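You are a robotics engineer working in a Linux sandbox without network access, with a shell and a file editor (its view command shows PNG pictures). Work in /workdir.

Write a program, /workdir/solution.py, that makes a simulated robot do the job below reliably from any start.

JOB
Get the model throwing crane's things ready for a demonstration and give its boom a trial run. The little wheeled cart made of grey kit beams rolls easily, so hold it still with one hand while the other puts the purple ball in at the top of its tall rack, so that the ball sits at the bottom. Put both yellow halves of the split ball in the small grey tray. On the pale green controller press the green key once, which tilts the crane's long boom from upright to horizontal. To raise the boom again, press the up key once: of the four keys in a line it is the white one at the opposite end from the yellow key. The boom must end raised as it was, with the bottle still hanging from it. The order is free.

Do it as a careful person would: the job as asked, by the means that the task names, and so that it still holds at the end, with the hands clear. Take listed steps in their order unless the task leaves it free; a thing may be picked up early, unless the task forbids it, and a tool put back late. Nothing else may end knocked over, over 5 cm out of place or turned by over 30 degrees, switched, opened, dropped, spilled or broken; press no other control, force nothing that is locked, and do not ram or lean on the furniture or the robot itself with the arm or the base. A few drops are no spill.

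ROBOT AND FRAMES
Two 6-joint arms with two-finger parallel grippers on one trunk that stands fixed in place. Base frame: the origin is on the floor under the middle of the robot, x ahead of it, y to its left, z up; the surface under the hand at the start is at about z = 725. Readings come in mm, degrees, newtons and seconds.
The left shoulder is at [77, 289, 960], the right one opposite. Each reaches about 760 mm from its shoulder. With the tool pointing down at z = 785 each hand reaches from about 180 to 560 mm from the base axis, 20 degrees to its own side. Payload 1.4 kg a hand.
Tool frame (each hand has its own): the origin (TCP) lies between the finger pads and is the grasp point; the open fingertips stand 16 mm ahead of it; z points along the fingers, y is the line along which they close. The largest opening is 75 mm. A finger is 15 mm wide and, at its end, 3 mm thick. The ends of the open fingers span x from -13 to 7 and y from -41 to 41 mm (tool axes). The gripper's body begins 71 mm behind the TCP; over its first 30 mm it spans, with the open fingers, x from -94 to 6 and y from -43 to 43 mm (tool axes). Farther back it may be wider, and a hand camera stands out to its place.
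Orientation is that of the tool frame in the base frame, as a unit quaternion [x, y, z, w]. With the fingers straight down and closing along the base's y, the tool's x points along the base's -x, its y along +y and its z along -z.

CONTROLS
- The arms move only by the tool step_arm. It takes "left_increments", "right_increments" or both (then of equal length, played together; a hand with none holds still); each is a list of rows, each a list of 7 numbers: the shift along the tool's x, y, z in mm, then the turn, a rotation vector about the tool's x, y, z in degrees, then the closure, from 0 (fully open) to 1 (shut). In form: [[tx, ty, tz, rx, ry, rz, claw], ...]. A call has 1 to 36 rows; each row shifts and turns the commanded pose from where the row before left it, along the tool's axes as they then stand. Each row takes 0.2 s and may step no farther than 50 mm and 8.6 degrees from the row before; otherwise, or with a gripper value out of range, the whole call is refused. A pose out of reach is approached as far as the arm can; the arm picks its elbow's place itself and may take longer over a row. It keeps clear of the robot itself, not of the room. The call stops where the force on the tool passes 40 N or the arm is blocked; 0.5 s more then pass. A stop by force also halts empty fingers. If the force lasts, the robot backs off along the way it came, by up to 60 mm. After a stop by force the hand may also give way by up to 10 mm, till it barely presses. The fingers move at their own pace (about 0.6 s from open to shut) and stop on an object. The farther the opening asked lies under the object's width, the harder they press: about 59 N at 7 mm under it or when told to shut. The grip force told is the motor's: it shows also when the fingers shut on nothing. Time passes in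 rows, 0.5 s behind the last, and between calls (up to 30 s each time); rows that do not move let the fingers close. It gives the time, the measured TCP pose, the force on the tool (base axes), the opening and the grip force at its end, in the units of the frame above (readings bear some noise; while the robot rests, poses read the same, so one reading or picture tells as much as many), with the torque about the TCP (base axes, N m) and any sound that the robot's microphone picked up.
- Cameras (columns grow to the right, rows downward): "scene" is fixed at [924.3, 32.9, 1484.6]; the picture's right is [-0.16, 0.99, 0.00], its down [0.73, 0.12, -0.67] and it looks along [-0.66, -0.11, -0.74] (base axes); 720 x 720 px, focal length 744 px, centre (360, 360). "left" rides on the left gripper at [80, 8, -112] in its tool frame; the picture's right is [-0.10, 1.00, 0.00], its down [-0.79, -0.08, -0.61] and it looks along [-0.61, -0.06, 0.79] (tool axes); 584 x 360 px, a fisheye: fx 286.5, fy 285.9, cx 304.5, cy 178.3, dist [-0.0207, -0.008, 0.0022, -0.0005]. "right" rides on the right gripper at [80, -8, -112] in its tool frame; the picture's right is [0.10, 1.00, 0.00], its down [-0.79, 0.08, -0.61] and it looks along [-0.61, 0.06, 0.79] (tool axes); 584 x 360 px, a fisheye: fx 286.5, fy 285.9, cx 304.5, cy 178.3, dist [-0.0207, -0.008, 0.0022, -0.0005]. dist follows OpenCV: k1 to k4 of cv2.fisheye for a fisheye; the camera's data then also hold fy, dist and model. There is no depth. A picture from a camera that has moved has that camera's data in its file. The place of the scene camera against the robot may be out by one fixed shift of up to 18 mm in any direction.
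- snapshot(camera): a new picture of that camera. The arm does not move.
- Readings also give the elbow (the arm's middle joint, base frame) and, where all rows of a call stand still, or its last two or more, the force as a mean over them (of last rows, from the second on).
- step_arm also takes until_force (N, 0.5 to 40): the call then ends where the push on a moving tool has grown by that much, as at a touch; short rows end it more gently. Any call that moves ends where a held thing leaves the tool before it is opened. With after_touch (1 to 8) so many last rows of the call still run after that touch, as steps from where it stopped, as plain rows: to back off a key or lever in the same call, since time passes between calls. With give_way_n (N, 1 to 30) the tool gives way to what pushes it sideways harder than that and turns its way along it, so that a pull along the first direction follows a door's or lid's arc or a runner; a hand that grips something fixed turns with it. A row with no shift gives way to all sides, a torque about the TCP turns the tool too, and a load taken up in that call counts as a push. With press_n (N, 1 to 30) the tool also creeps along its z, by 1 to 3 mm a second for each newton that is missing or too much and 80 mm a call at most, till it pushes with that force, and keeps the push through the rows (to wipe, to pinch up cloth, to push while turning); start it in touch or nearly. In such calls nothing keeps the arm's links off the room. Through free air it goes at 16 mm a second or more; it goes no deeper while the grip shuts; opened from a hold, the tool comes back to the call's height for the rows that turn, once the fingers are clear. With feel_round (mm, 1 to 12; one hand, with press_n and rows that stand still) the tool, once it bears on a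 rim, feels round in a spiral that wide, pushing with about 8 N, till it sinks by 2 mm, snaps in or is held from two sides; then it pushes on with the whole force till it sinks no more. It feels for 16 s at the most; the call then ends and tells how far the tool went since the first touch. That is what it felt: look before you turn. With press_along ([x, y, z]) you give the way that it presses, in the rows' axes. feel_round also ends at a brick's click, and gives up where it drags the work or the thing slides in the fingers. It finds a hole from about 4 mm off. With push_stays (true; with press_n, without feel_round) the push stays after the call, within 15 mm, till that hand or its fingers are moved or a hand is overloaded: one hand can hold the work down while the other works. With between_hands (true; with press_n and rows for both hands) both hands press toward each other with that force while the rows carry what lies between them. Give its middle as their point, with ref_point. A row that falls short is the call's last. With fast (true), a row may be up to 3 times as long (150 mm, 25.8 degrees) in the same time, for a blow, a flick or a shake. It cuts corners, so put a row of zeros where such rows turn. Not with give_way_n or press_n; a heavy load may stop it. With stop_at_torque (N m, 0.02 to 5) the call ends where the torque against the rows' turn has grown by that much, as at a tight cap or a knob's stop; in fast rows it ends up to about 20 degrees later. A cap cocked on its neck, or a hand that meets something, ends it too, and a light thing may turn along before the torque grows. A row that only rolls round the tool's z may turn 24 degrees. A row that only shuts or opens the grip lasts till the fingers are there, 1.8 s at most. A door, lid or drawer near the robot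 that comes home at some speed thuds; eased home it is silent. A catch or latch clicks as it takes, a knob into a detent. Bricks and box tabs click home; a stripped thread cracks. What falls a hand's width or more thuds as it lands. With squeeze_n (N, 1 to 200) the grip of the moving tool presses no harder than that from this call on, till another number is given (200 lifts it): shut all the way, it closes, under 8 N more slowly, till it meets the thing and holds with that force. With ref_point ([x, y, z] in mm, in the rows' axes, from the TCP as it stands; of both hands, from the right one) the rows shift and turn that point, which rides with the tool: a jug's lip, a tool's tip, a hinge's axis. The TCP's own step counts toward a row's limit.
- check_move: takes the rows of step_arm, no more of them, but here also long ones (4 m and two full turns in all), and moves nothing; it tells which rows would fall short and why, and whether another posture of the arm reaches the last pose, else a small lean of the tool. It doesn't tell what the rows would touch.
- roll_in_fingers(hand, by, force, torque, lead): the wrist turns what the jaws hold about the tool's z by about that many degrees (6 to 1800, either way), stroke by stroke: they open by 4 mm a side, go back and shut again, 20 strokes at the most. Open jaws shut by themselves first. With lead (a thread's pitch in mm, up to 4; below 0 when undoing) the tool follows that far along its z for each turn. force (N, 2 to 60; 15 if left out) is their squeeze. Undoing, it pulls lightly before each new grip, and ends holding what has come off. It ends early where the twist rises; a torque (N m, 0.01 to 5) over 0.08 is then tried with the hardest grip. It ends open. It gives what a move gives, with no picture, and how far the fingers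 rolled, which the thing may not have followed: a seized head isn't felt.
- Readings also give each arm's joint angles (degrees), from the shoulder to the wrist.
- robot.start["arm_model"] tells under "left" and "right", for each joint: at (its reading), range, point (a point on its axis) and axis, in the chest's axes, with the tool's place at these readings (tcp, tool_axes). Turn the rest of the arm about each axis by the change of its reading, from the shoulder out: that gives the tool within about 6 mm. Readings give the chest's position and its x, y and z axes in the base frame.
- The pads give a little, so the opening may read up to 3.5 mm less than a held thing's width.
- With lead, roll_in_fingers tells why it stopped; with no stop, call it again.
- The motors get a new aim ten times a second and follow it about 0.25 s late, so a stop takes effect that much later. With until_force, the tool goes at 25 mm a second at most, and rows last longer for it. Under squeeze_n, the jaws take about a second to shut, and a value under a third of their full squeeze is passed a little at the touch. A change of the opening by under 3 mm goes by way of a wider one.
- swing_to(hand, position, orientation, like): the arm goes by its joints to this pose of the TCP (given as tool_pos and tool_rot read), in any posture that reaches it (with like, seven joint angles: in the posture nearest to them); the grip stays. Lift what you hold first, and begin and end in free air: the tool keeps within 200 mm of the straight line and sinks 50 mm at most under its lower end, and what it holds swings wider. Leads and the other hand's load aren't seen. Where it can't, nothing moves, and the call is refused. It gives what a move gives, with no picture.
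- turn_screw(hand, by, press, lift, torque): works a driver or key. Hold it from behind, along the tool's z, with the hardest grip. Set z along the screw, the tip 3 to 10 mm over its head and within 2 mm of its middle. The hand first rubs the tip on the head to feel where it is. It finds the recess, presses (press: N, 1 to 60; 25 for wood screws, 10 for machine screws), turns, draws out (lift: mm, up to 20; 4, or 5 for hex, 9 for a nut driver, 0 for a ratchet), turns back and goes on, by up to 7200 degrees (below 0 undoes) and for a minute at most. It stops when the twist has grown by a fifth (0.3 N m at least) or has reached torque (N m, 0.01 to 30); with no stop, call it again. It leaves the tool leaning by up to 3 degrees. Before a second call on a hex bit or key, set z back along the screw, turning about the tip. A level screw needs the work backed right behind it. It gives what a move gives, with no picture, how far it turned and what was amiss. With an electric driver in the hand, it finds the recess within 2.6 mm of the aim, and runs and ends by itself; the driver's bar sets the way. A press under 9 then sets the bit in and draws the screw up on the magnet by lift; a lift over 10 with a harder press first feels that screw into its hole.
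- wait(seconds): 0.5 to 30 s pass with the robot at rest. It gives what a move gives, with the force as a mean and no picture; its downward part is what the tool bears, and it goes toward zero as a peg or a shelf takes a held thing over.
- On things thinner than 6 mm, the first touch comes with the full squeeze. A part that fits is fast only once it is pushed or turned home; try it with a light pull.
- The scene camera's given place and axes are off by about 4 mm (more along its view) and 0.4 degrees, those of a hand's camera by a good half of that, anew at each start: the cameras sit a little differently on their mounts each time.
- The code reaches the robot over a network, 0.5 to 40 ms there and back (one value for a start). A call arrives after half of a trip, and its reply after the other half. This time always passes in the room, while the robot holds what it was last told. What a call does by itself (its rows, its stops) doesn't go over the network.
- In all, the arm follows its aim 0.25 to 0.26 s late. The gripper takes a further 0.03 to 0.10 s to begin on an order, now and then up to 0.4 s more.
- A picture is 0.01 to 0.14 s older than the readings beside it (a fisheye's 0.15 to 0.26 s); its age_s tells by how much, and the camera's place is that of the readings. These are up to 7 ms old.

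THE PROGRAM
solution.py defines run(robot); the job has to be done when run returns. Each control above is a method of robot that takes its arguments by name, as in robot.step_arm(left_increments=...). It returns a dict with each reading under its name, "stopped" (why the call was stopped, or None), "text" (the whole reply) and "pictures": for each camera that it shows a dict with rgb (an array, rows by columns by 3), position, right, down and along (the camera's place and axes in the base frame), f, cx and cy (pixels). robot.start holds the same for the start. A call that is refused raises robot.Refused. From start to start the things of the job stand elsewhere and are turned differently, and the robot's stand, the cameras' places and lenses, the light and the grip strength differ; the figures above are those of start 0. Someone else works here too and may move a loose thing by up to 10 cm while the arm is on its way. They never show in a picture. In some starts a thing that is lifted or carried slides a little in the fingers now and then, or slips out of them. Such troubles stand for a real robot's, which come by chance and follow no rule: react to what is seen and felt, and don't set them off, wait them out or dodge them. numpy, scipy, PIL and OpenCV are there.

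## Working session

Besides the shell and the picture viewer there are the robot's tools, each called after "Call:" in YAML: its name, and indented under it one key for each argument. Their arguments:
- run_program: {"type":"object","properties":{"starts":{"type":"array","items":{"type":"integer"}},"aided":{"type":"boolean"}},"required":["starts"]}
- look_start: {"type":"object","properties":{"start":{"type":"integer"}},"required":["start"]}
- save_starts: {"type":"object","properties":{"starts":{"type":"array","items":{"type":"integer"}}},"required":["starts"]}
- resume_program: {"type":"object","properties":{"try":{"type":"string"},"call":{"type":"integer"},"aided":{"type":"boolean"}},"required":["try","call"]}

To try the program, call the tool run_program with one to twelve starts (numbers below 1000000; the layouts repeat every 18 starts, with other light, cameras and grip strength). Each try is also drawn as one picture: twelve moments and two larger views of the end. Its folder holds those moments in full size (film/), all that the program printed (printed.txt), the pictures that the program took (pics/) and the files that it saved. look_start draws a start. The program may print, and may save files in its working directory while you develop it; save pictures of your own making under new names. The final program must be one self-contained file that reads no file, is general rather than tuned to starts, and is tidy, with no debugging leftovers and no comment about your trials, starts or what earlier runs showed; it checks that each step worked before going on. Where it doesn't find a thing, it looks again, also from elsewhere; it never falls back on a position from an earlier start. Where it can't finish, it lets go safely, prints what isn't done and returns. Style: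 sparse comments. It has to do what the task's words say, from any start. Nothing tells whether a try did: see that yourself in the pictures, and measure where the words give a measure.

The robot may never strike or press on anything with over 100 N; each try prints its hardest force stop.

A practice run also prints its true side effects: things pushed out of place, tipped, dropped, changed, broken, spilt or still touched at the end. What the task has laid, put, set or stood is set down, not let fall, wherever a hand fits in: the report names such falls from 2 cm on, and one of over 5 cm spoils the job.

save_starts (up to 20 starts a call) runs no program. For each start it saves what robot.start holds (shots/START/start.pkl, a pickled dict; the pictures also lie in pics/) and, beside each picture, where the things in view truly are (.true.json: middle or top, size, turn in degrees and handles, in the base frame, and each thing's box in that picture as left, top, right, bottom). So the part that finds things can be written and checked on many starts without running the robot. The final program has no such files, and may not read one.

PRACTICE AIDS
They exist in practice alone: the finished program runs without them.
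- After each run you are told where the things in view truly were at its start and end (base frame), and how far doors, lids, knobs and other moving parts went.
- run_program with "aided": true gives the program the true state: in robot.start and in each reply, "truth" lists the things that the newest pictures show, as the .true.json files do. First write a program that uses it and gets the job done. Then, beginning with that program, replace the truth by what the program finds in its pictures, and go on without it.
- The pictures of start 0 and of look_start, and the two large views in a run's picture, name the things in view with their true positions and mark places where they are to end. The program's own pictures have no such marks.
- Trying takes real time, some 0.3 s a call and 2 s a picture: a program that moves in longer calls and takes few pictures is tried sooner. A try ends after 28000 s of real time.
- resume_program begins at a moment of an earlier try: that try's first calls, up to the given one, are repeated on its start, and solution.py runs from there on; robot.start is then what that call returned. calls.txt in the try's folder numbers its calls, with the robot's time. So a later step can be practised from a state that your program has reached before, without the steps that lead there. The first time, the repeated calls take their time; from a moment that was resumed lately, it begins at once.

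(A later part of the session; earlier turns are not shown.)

```bash
cd /workdir/dev; cat src/c_arm.py
```

```text
# ---------------------------------------------------------------- arms

JOINTS = [0, 1, 3, 4, 5, 6]
FINGERTIP = np.array([0.0, 0.0, 16.0])
# Spheres (x, y, z, radius) in the tool frame; a finger's y counts from its pad.
FINGER = np.array([(-3, 1, 11, 5), (3, 1, 11, 5), (2, 2, -2, 5), (-13, 2, 0, 5), (1, 4, -16, 7), (-24, 4, -14, 7),
                   (-2, 8, -36, 10), (-38, 7, -31, 9), (-54, 10, -48, 11), (-6, 13, -62, 14), (-38, 13, -62, 14),
                   (-66, 13, -64, 13), (-85, 12, -69, 12)], float)
FINGER_CORNERS = np.array([(8, -1, 17), (8, 4, 17), (-9, -1, 17), (-9, 4, 17), (8, -1, -70), (8, 27, -57), (8, 27, -70),
                           (-94, -1, -62), (-94, 25, -62)], float)
PALM = np.array([(x, y, -85, 18) for x in (-10, -43, -76) for y in (-34, 0, 34)]
                + [(-43, 0, z, 32) for z in (-115, -145, -175)]
                + [(x, 0, -123, 11) for x in (5, 30, 55)] + [(84, 0, -123, 22)], float)


class Kinematics:
    """One arm's chain, for whole batches of postures."""

    def __init__(self, start, side):
        model = start["arm_model"][side]
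        chest = Pose(start["chest position"], np.array(start["chest axes"]).T)
        self.rest = np.array(model["at"])[JOINTS]
        self.limits = np.array(model["range"])[JOINTS]
        self.points = chest(np.array(model["point"])[JOINTS])
        self.axes = unit(np.array(model["axis"])[JOINTS] @ chest.R.T)
        self.tool = chest @ Pose(model["tcp"], Rotation.from_matrix(np.array(model["tool_axes"]).T).as_matrix())
        _, shoulder, elbow, wrist, motor, _ = self.points
        centre = self.tool([-43, 0, -167])
        self.links = [(1, np.linspace(shoulder, elbow, 4)[1:], 42), (2, np.linspace(elbow, wrist, 7)[1:], 40),
                      (3, np.linspace(wrist, centre, 3)[1:2], 38),
                      (3, centre + np.outer([36, 64], unit(motor - centre)), 36)]

    def chain(self, q):
        R, t, frames = np.tile(np.eye(3), (len(q), 1, 1)), np.zeros((len(q), 3)), []
        for i in range(6):
            step = turn(np.outer(q[:, i] - self.rest[i], self.axes[i]))
            t = t + np.einsum("nij,nj->ni", R, self.points[i] - step @ self.points[i])
            R = R @ step
            frames.append((R, t))
        return frames, R @ self.tool.p + t, R @ self.tool.R

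    def solve(self, p, R, seed):
        """Postures for tool poses, and how far (degrees) each is from a joint's end; -1 if out of reach."""
        q = np.array(np.broadcast_to(seed, (len(p), 6)), float)
        for _ in range(25):
            frames, at, axes = self.chain(q)
            error = np.hstack([p - at, 200 * np.radians(rotvec(R @ axes.transpose(0, 2, 1)))])
            spins = np.stack([F @ a for (F, _), a in zip(frames, self.axes)], 1)
            pivots = np.stack([F @ c + t for (F, t), c in zip(frames, self.points)], 1)
            J = np.concatenate([np.cross(spins, at[:, None] - pivots), 200 * spins], 2)
            step = np.degrees(np.linalg.solve(J @ J.transpose(0, 2, 1) + 25 * np.eye(6), J @ error[..., None]))[..., 0]
            q = np.clip(q + step / np.maximum(1, np.abs(step).max(1, keepdims=True) / 20), *self.limits.T)
        return q, np.where(np.linalg.norm(error, axis=1) < 1, self.slack(q), -1)

    def slack(self, q):
        room = np.minimum(q - self.limits[:, 0], self.limits[:, 1] - q)
        return (room - [0, 0, 0, 0, 8, 0]).min(-1)

    def spheres(self, q, opening, load=None):
        frames, p, R = self.chain(q)
        hand = [PALM] + [(FINGER + [0, opening / 2, 0, 0]) * [1, side, 1, 1] for side in (-1, 1)]
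        hand = np.vstack(hand if load is None else hand + [np.r_[load.in_tool, RADIUS]])
        centres, radii = [hand[:, :3] @ R.transpose(0, 2, 1) + p[:, None]], [hand[:, 3]]
        for link, points, radius in self.links:
            F, t = frames[link]
            centres.append(points @ F.transpose(0, 2, 1) + t[:, None])
            radii.append(np.full(len(points), radius))
        return np.concatenate(centres, 1), np.concatenate(radii)


class Plan:
    """A stand-off pose with its posture, and the goal that is approached from there."""

    def __init__(self, cost, above, goal, posture):
        self.cost, self.above, self.goal, self.posture = cost, above, goal, posture


class Arm:
    def __init__(self, cell, side):
        self.cell, self.side = cell, side
        self.kin = Kinematics(cell.robot.start, side)
        self.command = self.pose
        self.claw = 0.0
        self.load = self.picked = self.way_out = None
        self.misfit = np.zeros(3)

    def read(self, name):
        return self.cell.readings[f"{self.side}_{name}"]

    @property
    def pose(self):
        return Pose(self.read("tool_pos"), Rotation.from_quat(self.read("tool_rot")).as_matrix())

    @property
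    def joints(self):
        return np.array(self.read("joint angles"))[JOINTS]

    @property
    def opening(self):
        return self.read("gripper_width")

    def heading_to(self, point):
        return bearing(point - self.kin.points[0])

    def outline(self):
        """The arm as obstacles for the other one."""
        frames, p, R = self.kin.chain(self.joints[None])
        tool = Pose(p[0], R[0])
        elbow, wrist, motor = (frames[i][0][0] @ self.kin.points[i] + frames[i][1][0] for i in (2, 3, 4))
        y = self.opening / 2
        return [Box.rod(self.kin.points[0], elbow, 50), Box.rod(elbow, wrist, 50),
                Box.rod(wrist, tool([-43, 0, -110]), 45), Box.rod(motor, motor, 62),
                Box(tool, (-94, -y - 27, -100), (7, y + 27, -50), 5), Box(tool, (-65, -y - 15, -50), (7, y + 15, -15), 5),
                Box(tool, (-35, -y - 5, -15), (7, y + 5, 16), 5), Box.rod(tool([0, 0, -123]), tool([84, 0, -123]), 25)]

    def clearance(self, q, obstacles, opening=None):
        centres, radii = self.kin.spheres(q, self.opening if opening is None else opening, self.load)
        return np.stack([(box.distance(centres) - radii).min(1) for box in obstacles], 1)

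    def choose(self, options, obstacles, opening, touched=(), loaded=True):
        """The best of several (cost, stand-off, goal) by reach and room; only the goal may be close to what is touched."""
        poses = [pose for option in options for pose in option[1:]]
        p = np.array([pose.p for pose in poses])
        q, slack = self.kin.solve(p, np.array([pose.R for pose in poses]), self.kin.rest)
        centres, radii = self.kin.spheres(q, opening, self.load if loaded else None)
        # At the goal the aim is true at the fingertips, and less so the farther back a part lies.
        wanted = np.minimum(30, 2 + 0.15 * np.linalg.norm(centres - p[:, None], axis=2))
        wanted[::2] = 40
        lack = np.stack([np.maximum(0, 1 - (box.distance(centres) - radii) / wanted).max(1)
                         for box in [*touched, *obstacles]], 1)
        lack[1::2, :len(touched)] = 0
        cost = (8 * lack ** 2 + 30 * np.maximum(0, lack - 1)).sum(1)
        cost += 4 * np.maximum(0, 1 - slack / 18) ** 2 + 1e3 * (slack < 3) + (np.maximum(0, 68 - q[:, 2]) / 14) ** 3
        cost = cost.reshape(-1, 2).max(1) + [option[0] for option in options]
        best = int(np.argmin(cost))
        self.why = (lack[2 * best:2 * best + 2], [*touched, *obstacles], q[2 * best:2 * best + 2])  # DEV
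        return Plan(cost[best], *options[best][1:], q[2 * best])

    def route(self, goal, obstacles, wanted=50.0):
        """A short joint path to a posture that keeps its distance from the obstacles."""
        start = self.joints
        s = np.linspace(0, 1, 25)[:, None]
        straight = start + s * (goal - start)
        bends = np.hstack([np.sin(np.pi * s), np.sin(2 * np.pi * s)])
        ends = np.minimum(self.clearance(straight[[0, -1]], obstacles), wanted)
        fade = np.minimum(1, 5 * s)
        needed = np.minimum(ends[0] + (wanted - ends[0]) * fade, ends[1] + (wanted - ends[1]) * fade[::-1])

        def rate(shapes):
            paths = straight + bends @ shapes
            room = self.clearance(paths.reshape(-1, 6), obstacles).reshape(len(paths), len(s), -1)
            cost = (np.maximum(0, needed - room) ** 2).sum((1, 2)) * 0.2
            cost += (np.maximum(0, 5 - self.kin.slack(paths[:, 1:-1])) ** 2).sum(1) * 5
            cost += np.linalg.norm(np.diff(paths, axis=1) * [2, 2, 1.5, 1, 1, 0.5], axis=2).sum(1)
            return cost, paths, (room - np.minimum(ends.min(0), 4)).min((1, 2)), (needed - room).max((1, 2))

        random = np.random.default_rng(0)
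        best, spread = np.zeros((2, 6)), np.array([[14, 18, 18, 22, 22, 25], [7, 9, 9, 11, 11, 12.0]])
        _, paths, safe, short = rate(best[None])
        pick = 0
        for _ in range(0 if short[0] < 4 else 9):
            shapes = np.concatenate([best[None], best + spread * random.standard_normal((70, 2, 6))])
            cost, paths, safe, short = rate(shapes)
            pick = int(np.argmin(cost))
            best, spread = shapes[pick], spread * 0.72
        if safe[pick] < -6:
            raise Trouble("no clear way there")
        return paths[pick]

    def play(self, poses, stride=28.0, rest=0, **options):
        """Commands the tool through the poses, then lets it rest for some rows."""
        rows, at = [], self.command
        for pose in poses:
            shift, spin = pose.p - at.p, rotvec(at.R.T @ pose.R)
            n = int(max(1, np.ceil(np.linalg.norm(shift) / stride), np.ceil(np.linalg.norm(spin) / 7)))
            for _ in range(n):
                rows.append([*map(float, shift / n @ at.R), *map(float, spin / n), self.claw])
                at = Pose(at.p + shift / n, at.R @ turn(spin / n))
        rows += [[0.0] * 6 + [self.claw]] * rest
        for i in range(0, len(rows), 36):
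            stopped = self.cell.step(**{f"{self.side}_increments": rows[i:i + 36]}, **options)
            if stopped or "out of reach" in self.cell.readings["text"]:
                self.cell.wait(1)
                self.command = self.pose
                raise Trouble(f"the {self.side} arm stopped short: {stopped or 'out of reach'}")
        self.command = at

    def glide(self, goal, stride=11.0):
        """Goes straight to a pose, easing in and out, since the arm swings past an abrupt stop."""
        start, spin = self.command, rotvec(self.command.R.T @ goal.R)
        n = int(max(np.linalg.norm(goal.p - start.p) / stride, np.linalg.norm(spin) / 4)) + 3
        shares = (1 - np.cos(np.pi * (np.arange(1, n + 1) / n) ** 0.85)) / 2
        self.play([Pose(start.p + s * (goal.p - start.p), start.R @ turn(s * spin)) for s in shares], rest=1)

    def move(self, goal, within):
        """Goes to a pose and takes out the lag of the soft joints."""
        self.glide(goal.shifted(np.clip(self.command.p - self.pose.p, -8, 8)))
        for _ in range(4):
            miss = goal.p - self.pose.p
            if np.linalg.norm(miss) < within or np.linalg.norm(self.command.p + miss - goal.p) > 22:
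                break
            self.glide(self.command.shifted(miss))

    def travel(self, posture):
        self.back_out()
        if np.abs(posture - self.joints).max() < 3:
            return
        path = self.route(posture, self.cell.obstacles(self))
        _, p, R = self.kin.chain(path)
        pace = np.maximum(np.linalg.norm(np.diff(p, axis=0), axis=1) / 26,
                          np.linalg.norm(rotvec(R[:-1].transpose(0, 2, 1) @ R[1:]), axis=1) / 6.5)
        pace = np.r_[0, np.cumsum(pace + 1e-6)]
        n = int(np.ceil(pace[-1])) + 2
        marks = np.r_[0.4, np.arange(1, n - 1), n - 1.4, n - 1] / (n - 1) * pace[-1]
        _, p, R = self.kin.chain(np.stack([np.interp(marks, pace, joint) for joint in path.T], 1))
        self.play([Pose(a, b) for a, b in zip(p, R)], stride=40, rest=3)

    def arrive(self, plan, target):
        """Goes to the stand-off and makes sure that the target is still where the plan has it."""
        if plan.cost > 40:
            raise Trouble(f"the {self.side} hand cannot get at the {target.name}")
        self.travel(plan.posture)
        for _ in range(3):
            offset = target.sight(self.look())
            # A large offset is the cameras' disagreement only if it comes again after a new survey.
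            if np.linalg.norm(offset[:2]) > 28 and np.linalg.norm(offset - self.misfit) > 14:
                self.misfit = offset
                raise Trouble(f"the {target.name} is not where it was")
            if np.linalg.norm(plan.above.p + offset - self.pose.p) < 16:
                break
            self.move(plan.above.shifted(offset), within=6)

    def close_in(self, plan, target, stages, within=2.0):
        """Nears the goal in stages, each a share of the stand-off, and aims anew between them."""
        for i, stage in enumerate(stages):
            before = target.offset
            if i and np.linalg.norm(target.sight(self.look()) - before) > 18:
                raise Trouble(f"the {target.name} has shifted")
            self.way_out = plan.above.shifted(target.offset)
            self.move(plan.goal.shifted(target.offset + stage * (plan.above.p - plan.goal.p)), within)
        self.cell.recentre(target.offset)

    def back_out(self):
        pose, self.way_out = self.way_out, None
        if pose is not None:
            self.glide(pose, stride=16)

    def park(self):
        sign = 1 if self.side == "left" else -1
        options = []
        for x, y, heading in itertools.product((200, 230, 260), (170, 200, 230), (-20, 0, 20)):
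            pose = Pose([x, sign * y, 1015], aim(heading, 18, 0))
            options.append(((abs(x - 230) + abs(y - 230) + abs(heading)) / 200, pose, pose))
        self.travel(self.choose(options, self.cell.obstacles(self, but=["arm"]), 75).posture)

    def grip(self, opening, squeeze=None):
        self.claw = float(np.clip(1 - opening / 75, 0, 1))
        self.play([], rest=3, **({} if squeeze is None else {"squeeze_n": squeeze}))

    def holds(self):
        return self.opening > 40

    def let_go(self, opening):
        self.grip(opening)
        self.load = None

    def look(self):
        """A picture from the hand's camera, without the hand itself and what it holds."""
        view = View(self.cell.robot.snapshot(camera=self.side)["pictures"][self.side])
        for side in (-1, 1):
            view.hide(self.pose((FINGER_CORNERS + [0, self.opening / 2, 0]) * [1, side, 1]))
        view.hide(self.pose(list(itertools.product((5, -94), (-48, 48), (-68, -110)))))
        if self.load:
            view.hide_ball(self.pose(self.load.in_tool), RADIUS + 6)
        return view


class RoundTarget:
    """The ball or a half as a hand's camera sees it; offset is how far that is from where it was planned for."""

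    def __init__(self, thing):
        self.thing, self.name, self.planned, self.offset = thing, thing.name, thing.centre, np.zeros(3)

    def sight(self, view):
        found = find_rounds(view, self.thing.colour, [self.thing.opens], [self.planned + self.offset])
        offsets = [seen.centre - self.planned for seen in found]
        if not offsets:
            raise Trouble(f"the hand does not see the {self.name}")
        self.offset = min(offsets, key=lambda offset: np.linalg.norm(offset - self.offset))
        print("     sight", self.name, self.offset)  # DEV
        return self.offset


class ModelTarget:
    """The same for a point on the cart, the tray or the controller."""

    def __init__(self, model, pose, point):
        self.model, self.name, self.point, self.offset = model, model.name, point, np.zeros(3)
        self.planned = self.pose = pose

    def sight(self, view):
        if self.model is TRAY:
            view.free[ndimage.binary_dilation(coloured(view, GOLD), iterations=3)] = 0
        pose, match = self.pose, 0.0
        for farther in (0, 22, -22):
            if match < self.model.sure + 0.1:
                guess = self.pose.shifted(farther * unit(self.pose(self.point) - view.pose.p))
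                pose, match = max((pose, match), self.model.track(view, guess), key=lambda fit: fit[1])
        if match < 0.65 * self.model.sure or abs(wrap(pose.yaw - self.planned.yaw)) > 12:
            raise Trouble(f"the hand does not see the {self.name} where it was")
        self.pose, self.offset = pose, pose(self.point) - self.planned(self.point)
        print("     sight", self.name, round(match, 2), self.offset, rotvec(pose.R @ self.planned.R.T))  # DEV
        return self.offset
```

```bash
cd /workdir/dev; cat src/d_cell.py src/e_opts.py src/f_job.py; cat x7.py x5.py
```

```text
# ---------------------------------------------------------------- the bench

WORLD = Pose([0, 0, 0])
BENCH = Box(WORLD, (-900, -900, 0), (1500, 900, TABLE))
STAND = [Box(WORLD, (-150, -420, 0), (150, 420, 885)), Box.rod((0, 0, 885), (0, 0, 1400), 45)]
BODIES = {
    CART: [((-59, -40, 0), (49, 44, 163)), ((-22, 26, 160), (18, 35, 178)), ((32, -28, 160), (48, 3, 213)),
           ((-43, 40, 0), (31, 87, 74)), ((-84, 16, 0), (72, 72, 57)), ((-65, -75, 0), (52, -38, 32)),
           ((40, 15, 55), (62, 82, 97))],
    CONTROLLER: [((-56, -45, 0), (56, 45, 47))],
    TRAY: [((-70, -43, 0), (70, -40, 35)), ((-70, 40, 0), (70, 43, 35)),
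           ((-70, -43, 0), (-67, 43, 35)), ((67, -43, 0), (70, 43, 35))]}
SEAT = np.array([0.0, -6.0, 71.0])


def fixtures(controller):
    """What stands around the controller: the crane with its cable and the room that its boom sweeps, and the printer."""
    crane = controller @ Pose([-251, -232, 0], turn([0, 0, 74]))
    cable = controller([(-72, -32, 13), (-121, -132, 80), (-157, -200, 143), (-188, -239, 167)])
    printer = controller @ Pose([380, -61, 0], turn([0, 0, 77]))
    return ([Box(crane, (-260, -62, -200), (420, 62, 260), 8), Box(crane, (-260, -30, 0), (800, 30, 750), 15),
             Box(crane, (-40, -100, 0), (100, 0, 20)), Box(printer, (0, -450, 0), (450, 0, 410), 8)]
            + [Box.rod(a, b, 10) for a, b in zip(cable, cable[1:])])


def in_tray(tray, centre):
    return (np.abs(tray.inverse()(centre) - [0, 0, 15]) < [58, 32, 35]).all()


def in_rack(view, cart):
    """Whether the picture shows the ball at the bottom of the rack."""
    rows, columns = np.nonzero(coloured(view, PURPLE))
    towards = cart(SEAT) - view.pose.p
    gap = np.linalg.norm(np.cross(view.rays(np.c_[columns, rows]), towards), axis=1)
    disc = np.pi * (RADIUS * view.focal[0] / np.linalg.norm(towards)) ** 2
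    return (gap < RADIUS + 8).sum() > max(0.08 * disc, 0.85 * (gap < 2.5 * RADIUS).sum())


class Cell:
    """The robot and what it knows of the bench."""

    def __init__(self, robot):
        self.robot, self.readings = robot, robot.start
        self.arms = self.left, self.right = Arm(self, "left"), Arm(self, "right")
        self.places, self.anchor = {}, None
        self.shift, self.sightings = np.zeros(3), 0
        self.ball, self.racked = None, False
        self.halves, self.stowed = [], []
        self.pressed = set()

    def step(self, **arguments):
        self.readings = self.robot.step_arm(**arguments)
        return self.readings["stopped"]

    def wait(self, seconds):
        self.readings = self.robot.wait(seconds=seconds)

    def recentre(self, offset):
        """Corrects the scene camera's place, and all that it has shown, by what a hand has seen from close by."""
        self.sightings += 1
        by = offset * [1, 1, 0] / self.sightings
        self.shift = self.shift + by
        self.places = {model: place.shifted(by) for model, place in self.places.items()}
        self.anchor = self.anchor.shifted(by)
        for thing in filter(None, [self.ball, *self.halves]):
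            thing.centre = thing.centre + by

    def carrier(self, name):
        return next((arm for arm in self.arms if arm.load and arm.load.name == name), None)

    def boxes(self, thing):
        if isinstance(thing, Model):
            return [Box(self.places[thing], low, high) for low, high in BODIES[thing]]
        if thing.opens > 0:
            return [Box.rod(thing.centre - 12 * UP + [x, y, 0], thing.centre - 12 * UP - [x, y, 0], 12)
                    for x, y in ((14, 0), (10, 10), (0, 14), (-10, 10))]
        return [Box.rod(thing.centre, thing.centre, RADIUS)]

    def obstacles(self, arm, but=()):
        stowed = [Round(self.places[TRAY](at), 1, 1) for at in self.stowed]
        things = [thing for thing in [*self.places, self.ball, *self.halves, *stowed] if thing and thing not in but]
        boxes = STAND + (fixtures(self.anchor) if self.anchor else []) + [box for thing in things for box in self.boxes(thing)]
        if len(self.places) < len(BODIES):
            boxes.append(Box(WORLD, (200, -500, 0), (900, 500, TABLE + 215)))
        if "arm" not in but:
            boxes += (self.right if arm is self.left else self.left).outline()
        return boxes + [BENCH] * (BENCH not in but)

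    def scene(self):
        view = View(self.robot.snapshot(camera="scene")["pictures"]["scene"])
        view.pose = view.pose.shifted(self.shift)
        for arm in self.arms:
            if arm.load:
                view.hide_ball(arm.pose(arm.load.in_tool), RADIUS + 35)
        return view

    def views(self):
        """Pictures of the bench, for as long as more are wanted."""
        yield self.scene()
        for arm in self.arms:
            arm.park()
        yield self.scene()
        for x, y, heading in ((230, 200, -10), (300, 60, -35), (300, 60, 35)):
            for arm, sign in ((self.left, 1), (self.right, -1)):
                pose = Pose([x, sign * y, 1030], aim(sign * heading, 15, 0))
                plan = arm.choose([(0, pose, pose)], self.obstacles(arm), 75)
                if plan.cost < 5 and not arm.load:
                    arm.grip(75)
                    arm.travel(plan.posture)
                    view = arm.look()
                    arm.park()
                    yield view

    def survey(self, *wanted):
        """Looks the bench over till the wanted things are seen, and notes where all that is seen stands."""
        missing = {*wanted, *(model.name for model in BODIES if model not in self.places)}
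        missing -= {"ball"} if self.carrier("ball") else set()
        for view in self.views():
            for model in BODIES:
                if model.name in missing or view.dist is None:
                    place = model.locate(view, self.places.get(model))
                    if place:
                        self.places[model] = place
                        missing.discard(model.name)
            self.anchor = self.anchor or self.places.get(CONTROLLER)
            if ("ball" in missing or view.dist is None) and self.note_ball(view):
                missing.discard("ball")
            if ("halves" in missing or view.dist is None) and self.note_halves(view):
                missing.discard("halves")
            print("   survey", missing, {m.name: (p.p[:2], round(p.yaw)) for m, p in self.places.items()}, self.ball and self.ball.centre, self.racked, [(h.centre, h.opens) for h in self.halves], self.stowed)  # DEV
            if not missing:
                return
        raise Trouble("cannot find the " + " and the ".join(sorted(missing)))

    def note_ball(self, view):
        ball = next(iter(find_rounds(view, PURPLE, [0])), None)
        if (ball is None or ball.support < 0.8) and CART in self.places and in_rack(view, self.places[CART]):
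            self.ball, self.racked = None, True
            return True
        if ball and (ball.support >= 0.8 or not self.racked):
            self.ball, self.racked = ball, False
        return self.racked or ball is not None

    def note_halves(self, view):
        if TRAY not in self.places:
            return False
        tray, free = self.places[TRAY], 2 - bool(self.carrier("half"))
        seen = find_rounds(view, GOLD, [1, -1])[:free]
        inside = [tray.inverse()(half.centre) for half in seen if in_tray(tray, half.centre)]
        self.halves = [half for half in seen if not in_tray(tray, half.centre)]
        if len(inside) > len(self.stowed) or len(seen) == free:
            self.stowed = inside
        return len(self.halves) + len(self.stowed) >= free


# ---------------------------------------------------------------- ways to reach things

POST, POST_IN_TOOL = np.array([-54.5, -30.5, 78.0]), np.array([-3.0, 0.0, 4.0])
MOUTH = np.array([0.0, 0.0, 197.0])


def option(cost, R, point, in_tool, back):
    """Puts a point of the tool on a point of the room, coming from a stand-off."""
    goal = Pose(point - R @ in_tool, R)
    return cost, goal.shifted(back), goal


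def plan_pick(cell, arm, thing):
    options, ahead = [], arm.heading_to(thing.centre)
    if thing.opens:
        ways = itertools.product(range(-120, 121, 8), range(-10, 51, 5), range(-20, 21, 10))
    else:
        ways = itertools.product(range(-90, 41, 13), range(0, 46, 9), range(-120, 121, 15))
    for heading, tilt, roll in ways:
        R = aim(ahead + heading, tilt, roll)
        if abs(R[2, 1]) < (0.2 if thing.opens >= 0 else 0.05):
            cost = abs(tilt - 8) * (0.08 if thing.opens < 0 else 0.02) + 30 * R[2, 1] ** 2
            options.append(option(cost, R, thing.centre, thing.in_tool, 30 * UP - 55 * R[:, 2]))
    return arm.choose(options, cell.obstacles(arm, but=[thing, BENCH]), 72, cell.boxes(thing) + [BENCH])


def plan_stow(cell, arm, half, picked):
    """Where in the tray the half goes, leaning little from how it lay when it was picked."""
    options, tray = [], cell.places[TRAY]
    for heading, tilt, roll in itertools.product(range(-120, 121, 10), range(-5, 46, 5), (-20, 0, 20)):
        R = aim(arm.heading_to(tray.p) + heading, tilt, roll)
        lean = np.degrees(np.arccos(np.clip(R[2] @ picked.R[2], -1, 1)))
        for slot in np.array([(x, 0, 6.0 if half.opens < 0 else 31.0) for x in (-31, 31)]):
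            crowding = sum(max(0, 56 - np.linalg.norm((slot - at)[:2])) for at in cell.stowed)
            cost = 0.02 * abs(tilt - 5) + 30 * R[2, 1] ** 2 + (max(0, lean - 12) / 15) ** 2 + 0.3 * crowding
            options.append(option(cost, R, tray(slot), half.in_tool, 75 * UP - 10 * R[:, 2]))
    return arm.choose(options, cell.obstacles(arm, but=[half, BENCH]), 60, [BENCH], loaded=False)


def plan_hold(cell, arm):
    options, cart = [], cell.places[CART]
    for skew, tilt in itertools.product(range(0, 61, 5), range(50, 76, 5)):
        R = aim(cart.yaw + skew, tilt, 0)
        options.append(option(0.03 * skew + 0.05 * abs(tilt - 65), R, cart(POST), POST_IN_TOOL, -80 * R[:, 2]))
    return arm.choose(options, cell.obstacles(arm, but=[CART]), 36, cell.boxes(CART))


def plan_drop(cell, arm):
    options, mouth = [], cell.places[CART](MOUTH)
    for heading, tilt, roll in itertools.product(range(-60, 61, 15), range(0, 41, 8), range(-90, 91, 15)):
        R = aim(arm.heading_to(mouth) + heading, tilt, roll)
        if abs(R[2, 1]) < 0.3 and (tilt or not heading):
            options.append(option(0.02 * tilt + 2 * abs(R[2, 1]), R, mouth, arm.load.in_tool, 65 * UP))
    return arm.choose(options, cell.obstacles(arm), 62)


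def plan_press(cell, arm, key):
    """The shut fingers lean so that the camera beside them sees the keys and the display."""
    options, controller = [], cell.places[CONTROLLER]
    for heading, tilt in itertools.product(range(-25, 26, 5), range(25, 66, 3)):
        R = aim(arm.heading_to(controller(key)) + heading, tilt, 90)
        options.append(option(0.03 * tilt, R, controller(key), FINGERTIP, 65 * UP - 20 * R[:, 2]))
    return arm.choose(options, cell.obstacles(arm, but=[CONTROLLER]), 0, cell.boxes(CONTROLLER))


# ---------------------------------------------------------------- the job

SQUEEZE = 15
TRIES = 6


def pick(cell, arm, thing, plan):
    target = RoundTarget(thing)
    arm.grip(72)
    arm.arrive(plan, target)
    arm.close_in(plan, target, (0.62, 0.33, 0))
    arm.grip(0, SQUEEZE)
    print("   gripped", arm.opening)  # DEV
    if not 45 < arm.opening < 56:
        raise Trouble(f"the fingers did not close on the {thing.name}")
    arm.load, arm.picked = thing, Plan(0, plan.above, plan.goal.shifted(target.offset), plan.posture)
    cell.halves = [half for half in cell.halves if half is not thing]
    cell.ball = None if cell.ball is thing else cell.ball
    arm.back_out()
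    if not arm.holds():
        raise Trouble(f"the {thing.name} slipped")


def put_back(arm):
    arm.travel(arm.picked.posture)
    arm.way_out = arm.picked.above
    arm.move(arm.picked.goal.shifted(25 * UP), within=3)
    arm.move(arm.picked.goal, within=2)
    arm.let_go(68)


def pick_half(cell):
    """Picks the half that is easiest to get into the tray, with the arm that does that best."""
    ways = []
    for half, arm in itertools.product(cell.halves, cell.arms):
        plan = plan_pick(cell, arm, half)
        ways.append((plan.cost + (plan.cost < 40 and plan_stow(cell, arm, half, plan.goal).cost), arm, half, plan))
    _, arm, half, plan = min(ways, key=lambda way: way[0])
    pick(cell, arm, half, plan)
    return arm


def stow(cell, arm):
    half, tray = arm.load, cell.places[TRAY]
    plan = plan_stow(cell, arm, half, arm.picked.goal)
    target = ModelTarget(TRAY, tray, tray.inverse()(plan.goal(half.in_tool)))
    arm.arrive(plan, target)
    arm.close_in(plan, target, (0.45, 0))
    arm.let_go(60)
    arm.back_out()
    seen = [target.pose.inverse()(h.centre) for h in find_rounds(arm.look(), GOLD, [half.opens]) if in_tray(target.pose, h.centre)]
    print("   stowed", seen)  # DEV
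    seen = [at for at in seen if np.linalg.norm(at - target.point) < 25]
    if not seen:
        raise Trouble("the half is not seen in the tray")
    cell.stowed.append(seen[0])


def clear_halves(cell):
    for _ in range(3):
        cell.survey("tray", "halves")
        if len(cell.stowed) == 2:
            return
        arm = cell.carrier("half") or pick_half(cell)
        stow(cell, arm)
        arm.park()
    raise Trouble("a half is still outside the tray")


def hold_cart(cell, arm):
    """Pinches the rack's corner post, centred so that the fingers do not roll the cart."""
    plan, target = plan_hold(cell, arm), ModelTarget(CART, cell.places[CART], POST)
    arm.grip(38)
    arm.arrive(plan, target)
    arm.close_in(plan, target, (0.62, 0.33, 0), within=1.5)
    arm.grip(0, 10)
    print("   holding", arm.opening)  # DEV
    if not 5 < arm.opening < 18:
        raise Trouble("the fingers did not close on the cart's post")


def load_ball(cell):
    holder, arm = cell.arms
    cell.survey("cart", "ball")
    if cell.racked:
        return
    if not arm.load:
        pick(cell, arm, cell.ball, plan_pick(cell, arm, cell.ball))
    hold_cart(cell, holder)
    plan, target = plan_drop(cell, arm), ModelTarget(CART, cell.places[CART], MOUTH)
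    arm.arrive(plan, target)
    arm.close_in(plan, target, (0.4, 0))
    arm.let_go(62)
    cell.wait(1.5)
    arm.back_out()
    cell.racked = in_rack(arm.look(), target.pose)
    if not cell.racked:
        raise Trouble("the ball is not seen at the bottom of the rack")


def tap(cell, arm, depth):
    """One quick stroke on a key and off it; returns whether it clicked."""
    start = arm.command
    # A soft arm that is pushed down also slides outwards, which the stroke's slant makes up for.
    inwards = -turn([0, 0, arm.heading_to(start.p)])[:, 0]
    touch = start.shifted(-HOVER * UP)
    arm.play([touch, touch.shifted(depth * (SLANT * inwards - UP))], stride=10, then=start.shifted(30 * UP))
    return "click" in cell.readings["text"]


def display_shows(cell, arm, plan, target, patience):
    """Reads the display from beside the keys till it has shown the wanted word or the patience is used up."""


def press(cell, key, word):
    pass


def try_boom(cell):
    pass


def tidy(cell):
    """Frees the hands, except of what they still carry, and takes them clear of the bench."""
    for arm in cell.arms[::-1]:
        if arm.load and not arm.holds():
            arm.load = None
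        if not arm.load and arm.claw == 1 and arm.opening > 4:
            arm.grip(min(72, arm.opening + 26))
        arm.park()


def attempt(cell, step):
    for _ in range(TRIES):
        try:
            step(cell)
            return True
        except (Trouble, cell.robot.Refused) as trouble:
            print(f"{step.__name__}: {trouble}")
        finally:
            for _ in range(3):
                try:
                    tidy(cell)
                    break
                except (Trouble, cell.robot.Refused) as trouble:
                    print(f"tidy: {trouble}")
    return False
from fake import *
import harness
CFG=[(t,w,v) for t in (44,58) for w,v in (('c',1.3),('c',4),('s',1.2),('s',4),('w',1),('w',3))]
W={'c':np.array([1,1,1,2,0,0.]),'s':np.array([0,1,0,0,0,0.]),'w':np.array([0,0,0,1,0,0.])}
DEEP={'c':24,'s':18,'w':9}
def stroke(L,pose,w):
    q,_=L.kin.solve(pose.p[None],pose.R[None],L.joints); _,p,R=L.kin.chain(q+np.vstack([np.zeros(6),0.1*np.eye(6)]))
    J=((p+R@FINGERTIP)[1:]-(p+R@FINGERTIP)[0])*10; u=-J[:,2]*w; u/=np.linalg.norm(u@J)
    def at(base,s):
        _,a,b=L.kin.chain(q+np.outer([0,s],u)); return base@Pose(a[0],b[0]).inverse()@Pose(a[1],b[1])
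    return at,u@J,u
def run(robot):
    c=Cell(robot); set_truth(c,harness.which(robot)); L,R=c.left,c.right
    R.park(); L.grip(0); key=GREEN_KEY; ctl=c.places[CONTROLLER]
    plan=plan_press(c,L,key); target=ModelTarget(CONTROLLER,ctl,key); L.arrive(plan,target)
    hd=L.heading_to(ctl(key)); F=turn([0,0,hd]); inward=-F[:,0]
    for cfg in CFG:
        tilt,w,v=cfg; Rm=aim(hd+3,tilt,90); goal=Pose(ctl(key)-Rm@FINGERTIP,Rm)
        ap,d1,u1=stroke(L,goal.shifted(target.offset),W['c']); go,d2,u2=stroke(L,goal.shifted(target.offset),W[w])
        L.glide(ap(goal.shifted(target.offset),-50)); target.sight(L.look()); top=goal.shifted(target.offset+1.5*inward); out=[]
        gap=8; hover=top.shifted(-gap*d2); fix=np.zeros(3); sh=2
        for k in range(7):
            base=hover.shifted(fix); L.glide(ap(base,-55),stride=14); pre=c.readings['text'].count('click')
            L.play([ap(base,-55+(55+sh)*s) for s in (1-np.cos(np.pi*(np.arange(1,15)/14)**.8))/2],rest=1); pre+=c.readings['text'].count('click')
            miss=hover(FINGERTIP)-L.pose(FINGERTIP); al=miss[2]/d1[2]; fix=fix+miss-al*d1; sh+=al-1
            if k==0: print(cfg,d1@F,d2@F,u1*30,'first miss',miss@F); continue
            g=(top(FINGERTIP)-L.pose(FINGERTIP))[2]/d2[2]; n=min(36,int(np.ceil((g+DEEP[w])/v))); start=L.command
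            L.play([go(start,(g+DEEP[w])*(j+1)/n) for j in range(n)])
            t=[x for x in c.readings['truth'] if x['name']=='level key']; tip=(L.pose(FINGERTIP)-top(FINGERTIP))@F
            out.append(f"{pre or ''}{'+' if pre else ''}{c.readings['text'].count('click')}({t[0]['now']:.1f},{tip[0]:.0f},g{g:.0f})")
        print('CFG',cfg,' '.join(out),t[0]['centre'][:2],round(sh),fix@F)
        L.glide(ap(base,-55),stride=14)
from fake import *
import harness
def run(robot):
    c=Cell(robot)
    c.survey(); tidy(c)
    for step in (clear_halves,load_ball):
        print(step.__name__,len(robot.calls)); robot.tag=step.__name__[:5]; print('->',attempt(c,step),len(robot.calls),c.readings['clock'])
    c.survey('ball','halves','tray','cart')
```

View /workdir/start0/pics/000_scene.png

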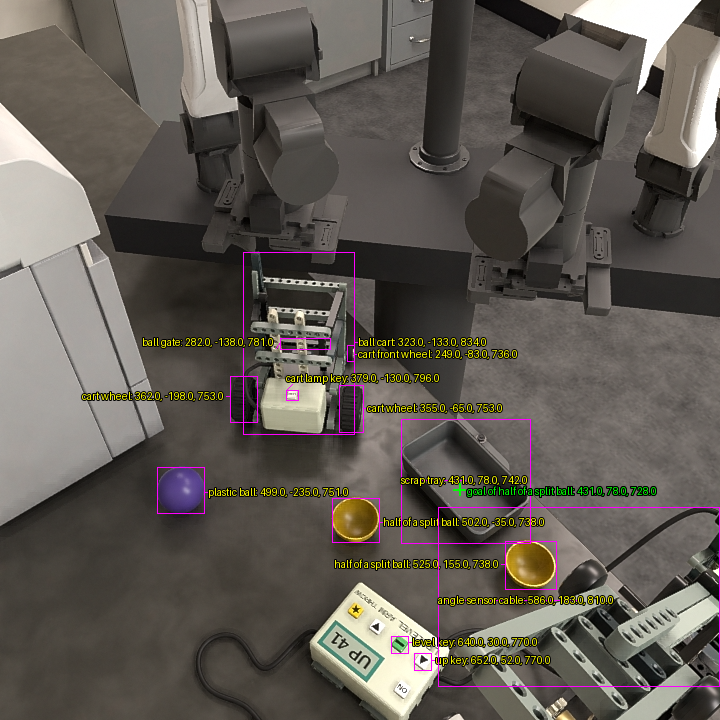

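```bash
cd /workdir/dev; cat build.sh use.sh harness.py fake.py common.py show.py; cat t22.py t24.py; cat ../runs/017_start0/printed.txt | tail -40
```

```text
#!/bin/bash
cd /workdir/dev; cat src/*.py > core.py
#!/bin/bash
# use.sh module : solution.py runs module.run under the recorder
/workdir/dev/build.sh
cat > /workdir/solution.py <<F
import sys; sys.path.insert(0,'/workdir/dev')
import harness, $1
def run(robot): harness.wrap_run(robot,$1.run)
F
import sys, pickle, contextlib, traceback, time
import numpy as np
np.set_printoptions(precision=1,suppress=True,linewidth=200)
class Rec:
    """robot proxy that logs every call"""
    def __init__(s,robot): s._r=robot; s.start=robot.start; s.Refused=robot.Refused; s.log=[]; s.last=robot.start; s.tag=''; s.calls=[]
    def __getattr__(s,name):
        def call(**kw):
            r=getattr(s._r,name)(**kw)
            if name=='snapshot':
                s.log.append(dict(cam=kw['camera'],tag=s.tag,pic=r['pictures'][kw['camera']],truth=r.get('truth'),call=len(s.calls)+1,state={k:v for k,v in s.last.items() if k not in('pictures','truth','text','arm_model')}))
            elif 'clock' in r:
                s.last=r
                if r['stopped'] or 'sound' in r['text'] or 'heard' in r['text']: print('  !!',len(s.calls)+1,r['stopped'],[l for l in r['text'].split('\n') if not l.startswith(('left_','right_','chest','clock','left j','right j'))])
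            s.calls.append((name,kw,{k:v for k,v in r.items() if k not in('pictures','truth')}))
            return r
        return call
def wrap_run(robot,fn):
    rec=Rec(robot); t=time.time()
    with open('out.txt','w',buffering=1) as f, contextlib.redirect_stdout(f):
        try: fn(rec)
        except Exception: traceback.print_exc(file=f)
        print('real',round(time.time()-t))
    pickle.dump(rec.log,open('log.pkl','wb')); pickle.dump(rec.calls,open('calls.pkl','wb'))
    print(open('out.txt').read()[-150:])
def which(robot):
    p=robot.start['pictures']['scene']['position']
    return min(range(18),key=lambda i:np.linalg.norm(pickle.load(open(f'/workdir/shots/{i}/start.pkl','rb'))['pictures']['scene']['position']-p))
from common import *
import core; from core import *
class FakeRobot:
    def __init__(s,i): s.start=load(i)
def set_truth(cell,i):
    T=truth(i); o=off(i); c=T['ball cart'][0]; t=T['scrap tray'][0]
    cell.cart=Pose.flat(*c['centre'][:2],c['yaw'])@Pose([6.5,-8.4,0])
    cell.controller=Pose.flat(640+o[0],30+o[1],-118.5)@Pose([13.5,11,0]); cell.printer=Pose.flat(408+o[0],-292+o[1],-41.3)
    cell.tray=Pose.flat(*t['centre'][:2],t['yaw'])
    cell.places={CART:cell.cart,CONTROLLER:cell.controller,TRAY:cell.tray}; cell.anchor=cell.controller
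    cell.ball=Round(np.array(T['plastic ball'][0]['centre']),0,1); cell.halves=[Round(np.r_[h['centre'][:2],751],1,1) for h in T['half of a split ball']]
def fakecell(i):
    c=Cell(FakeRobot(i)); set_truth(c,i); return c
def setq(cell,arm,q,w=None):
    _,p,R=arm.kin.chain(q[None]); r=dict(cell.readings); s=arm.side
    r[s+'_tool_pos']=p[0]; r[s+'_tool_rot']=Rotation.from_matrix(R[0]).as_quat(); r[s+'_joint angles']=np.insert(q,2,0)
    if w is not None: r[s+'_gripper_width']=w
    cell.readings=r
def desc(R):
    z=R[:,2]; h=bearing(z); t=np.degrees(np.arccos(np.clip(-z[2],-1,1))); r=rotvec(aim(h,t,0).T@R)[2]; return f'h{h:.0f} t{t:.0f} r{r:.0f}'
def logview(e,load=None):
    """masked View of a logged picture"""
    if e['cam']=='scene': return View(e['pic'])
    class R:
        def snapshot(s,camera): return {'pictures':{camera:e['pic']}}
    class C: robot=R(); readings=e['state']
    a=Arm.__new__(Arm); a.cell=C; a.side=e['cam']; a.load=load; return a.look()
def logpose(e,s=None):
    s=s or e['cam']; st=e['state']; return Pose(st[s+'_tool_pos'],Rotation.from_quat(st[s+'_tool_rot']).as_matrix())
import pickle, json, numpy as np, glob, os
def load(i): return pickle.load(open(f'/workdir/shots/{i}/start.pkl','rb'))
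def truth(i):
    T={}
    for c in ('scene','left','right'):
        for t in json.load(open(f'/workdir/shots/{i}/pics/000_{c}.true.json'))['things']:
            l=T.setdefault(t['name'],[])
            key=t.get('centre',t.get('top'))
            if not any(u.get('centre',u.get('top'))==key for u in l): l.append(t)
    return T
def proj(c,P):
    d=np.asarray(P,float)-np.asarray(c['position']); x,y,z=d@np.asarray(c['right']),d@np.asarray(c['down']),d@np.asarray(c['along'])
    if 'dist' not in c: return np.stack([c['cx']+c['f']*x/z,c['cy']+c['f']*y/z],-1)
    r=np.hypot(x,y); th=np.arctan2(r,z); k=c['dist']; td=th*(1+k[0]*th**2+k[1]*th**4+k[2]*th**6+k[3]*th**8)
    return np.stack([c['cx']+c['f']*td*x/r,c['cy']+c['fy']*td*y/r],-1)
def rays(c,uv):
    uv=np.asarray(uv,float); x=(uv[...,0]-c['cx'])/c['f']; y=(uv[...,1]-c['cy'])/c.get('fy',c['f'])
    if 'dist' in c:
        td=np.hypot(x,y)+1e-9; th=td.copy(); k=c['dist']
        for _ in range(6): th=td/(1+k[0]*th**2+k[1]*th**4+k[2]*th**6+k[3]*th**8)
        v=np.stack([np.sin(th)*x/td,np.sin(th)*y/td,np.cos(th)],-1)
    else:
        v=np.stack([x,y,np.ones_like(x)],-1); v/=np.linalg.norm(v,axis=-1,keepdims=True)
    return v@np.array([c['right'],c['down'],c['along']])
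def onplane(c,uv,z):
    r=rays(c,uv); p=np.asarray(c['position']); return p+r*((z-p[2])/r[...,2:3])
from PIL import Image
import cv2
np.set_printoptions(precision=1,suppress=True,linewidth=200)
def runlog(r):
    d=glob.glob(f'/workdir/runs/{r:03d}_*')[0]
    return pickle.load(open(glob.glob(d+'/**/log.pkl',recursive=True)[0],'rb'))
def gam(im,g=0.6): return (255*(im/255.)**g).astype(np.uint8)
def mont(ims,cols,name='a',scale=1):
    h=max(i.shape[0] for i in ims); w=max(i.shape[1] for i in ims)
    rows=(len(ims)+cols-1)//cols; o=np.zeros((rows*h,cols*w,3),np.uint8)
    for k,i in enumerate(ims):
        if i.ndim==2: i=np.dstack([i]*3)
        o[k//cols*h:k//cols*h+i.shape[0],k%cols*w:k%cols*w+i.shape[1]]=i
    if scale!=1: o=cv2.resize(o,None,fx=scale,fy=scale,interpolation=cv2.INTER_AREA if scale<1 else cv2.INTER_CUBIC)
    Image.fromarray(o).save(f'/workdir/dev/{name}.png')
def off(i): return np.r_[np.array(truth(i)['level key'][0]['centre'][:2])-[640,30],0]
def nomcam(i):
    """scene camera of start i in the nominal bench frame (level key at 640,30)"""
    s=load(i); c=dict(s['pictures']['scene']); T=truth(i)
    h=cv2.cvtColor(c['rgb'],cv2.COLOR_RGB2HSV); m=(h[...,0]>115)&(h[...,0]<145)&(h[...,1]>80)
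    n,l,st,ce=cv2.connectedComponentsWithStats(m.astype(np.uint8)); k=1+np.argmax(st[1:,4])
    c['position']=c['position']-(onplane(c,ce[k],751)-T['plastic ball'][0]['centre'])-off(i); return c
def line(im,c,P,col=(255,0,0)):
    P=np.array(P,float); Q=np.concatenate([np.linspace(a,b,12) for a,b in zip(P[:-1],P[1:])])
    ok=(Q-c['position'])@c['along']>30
    cv2.polylines(im,[proj(c,Q[ok]).round().astype(np.int32)],False,col,1)
def rlog(r,i): return pickle.load(open(f'/workdir/runs/{r:03d}_start{i}/log.pkl','rb'))
from common import *
import sys
r,i=int(sys.argv[1]),int(sys.argv[2]); L=rlog(r,i)
if len(sys.argv)==3: print(' '.join(f"{k}:{e['tag']}/{e['cam'][0]}" for k,e in enumerate(L))); sys.exit()
ims=[]
for k in map(int,sys.argv[5:]):
    e=L[k]; im=gam(e['pic']['rgb'],.75).copy()
    if e['cam']=='scene': im=cv2.resize(im[120:],None,fx=.6,fy=.6,interpolation=cv2.INTER_AREA)
    cv2.putText(im,f"{k} {e['tag']} c{e['call']}",(5,350),0,.6,(255,60,60),2); ims.append(im)
mont(ims,int(sys.argv[3]),scale=float(sys.argv[4]))
from fake import *
import core_old
f=lambda rs:' '.join(f"{r.centre}{r.support:.2f}/{r.opens}" for r in rs)
for r,i,col,ks in ((12,12,GOLD,[2,4,5,6,7,11,13,14,15,16,21,26,31,36]),(12,2,GOLD,[2,3,4,7,9,10,11,12,14,15,16,20]),(12,12,PURPLE,[38,39,40,41]),(12,2,PURPLE,[23,24,25,26])):
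    L=rlog(r,i)
    for k in ks:
        v=logview(L[k]); w=[1] if col is GOLD else [0]
        print(i,k,f(core_old.find_rounds(v,col,w)),'||',f(find_rounds(v,col,w)))
for i in range(18):
    v=View(load(i)['pictures']['scene']); a=core_old.find_rounds(v,GOLD,[1,-1])+core_old.find_rounds(v,PURPLE,[0]); b=find_rounds(v,GOLD,[1,-1])+find_rounds(v,PURPLE,[0])
    print(i,len(a),len(b),[(round(min(np.linalg.norm(x.centre-y.centre) for y in a),1),round(x.support,2),x.opens) for x in b])
from fake import *
def spots(v,ctl): return v.sample(v.rgb,ctl(DISPLAY + np.stack(np.meshgrid(np.arange(-26, 26, 0.5), np.arange(9, -9, -0.5), [0]), -1)[:, :, 0]))
def scores(v,ctl):
    text=blur(spots(v,ctl).astype(np.float32).mean(2),.8)
    return [round(float(cv2.matchTemplate(text[:, :s.shape[1] + 16], s, cv2.TM_CCOEFF_NORMED).max()),2) for s in WORDS.values()]
ims=[]
for r,i,ks in ((7,0,[18,25,26,27,28,29,30,40,41,42,43,44]),(13,0,[0,1,15,16,17,-1]),(13,1,[0,1,15,16,-1]),(15,6,[0,1,2,11,12,13])):
    L=rlog(r,i); c=fakecell(i)
    for k in ks:
        e=L[k]; v=logview(e)
        ctl,m=CONTROLLER.stand(v,c.controller) if e['cam']=='scene' else CONTROLLER.track(v,c.controller.shifted([0,-8,18]))
        print(len(ims),r,k,e['cam'],round(m,2),read_display(v,ctl),scores(v,ctl),end=' | '); ims.append(spots(v,ctl))
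for i in range(18):
    c=fakecell(i); v=View(c.robot.start['pictures']['scene']); ctl=CONTROLLER.search(v,c.controller.p[:2])[0]; print(i,scores(v,ctl),end=' '); ims.append(spots(v,ctl))
for s in WORDS.values(): ims.append((255+s).clip(0,255).astype(np.uint8))
mont(ims,7,scale=2)
: click']
CFG (58, 'w', 3) 1(1.3,-2,g12) 0(0.9,-2,g7) 1(1.2,-3,g8) 0(0.9,-2,g8) 1(1.2,-2,g10) 1(1.1,-2,g9) [640.0, 30.0] 5 [-0.9 -7.6  0. ]
real 1107
```

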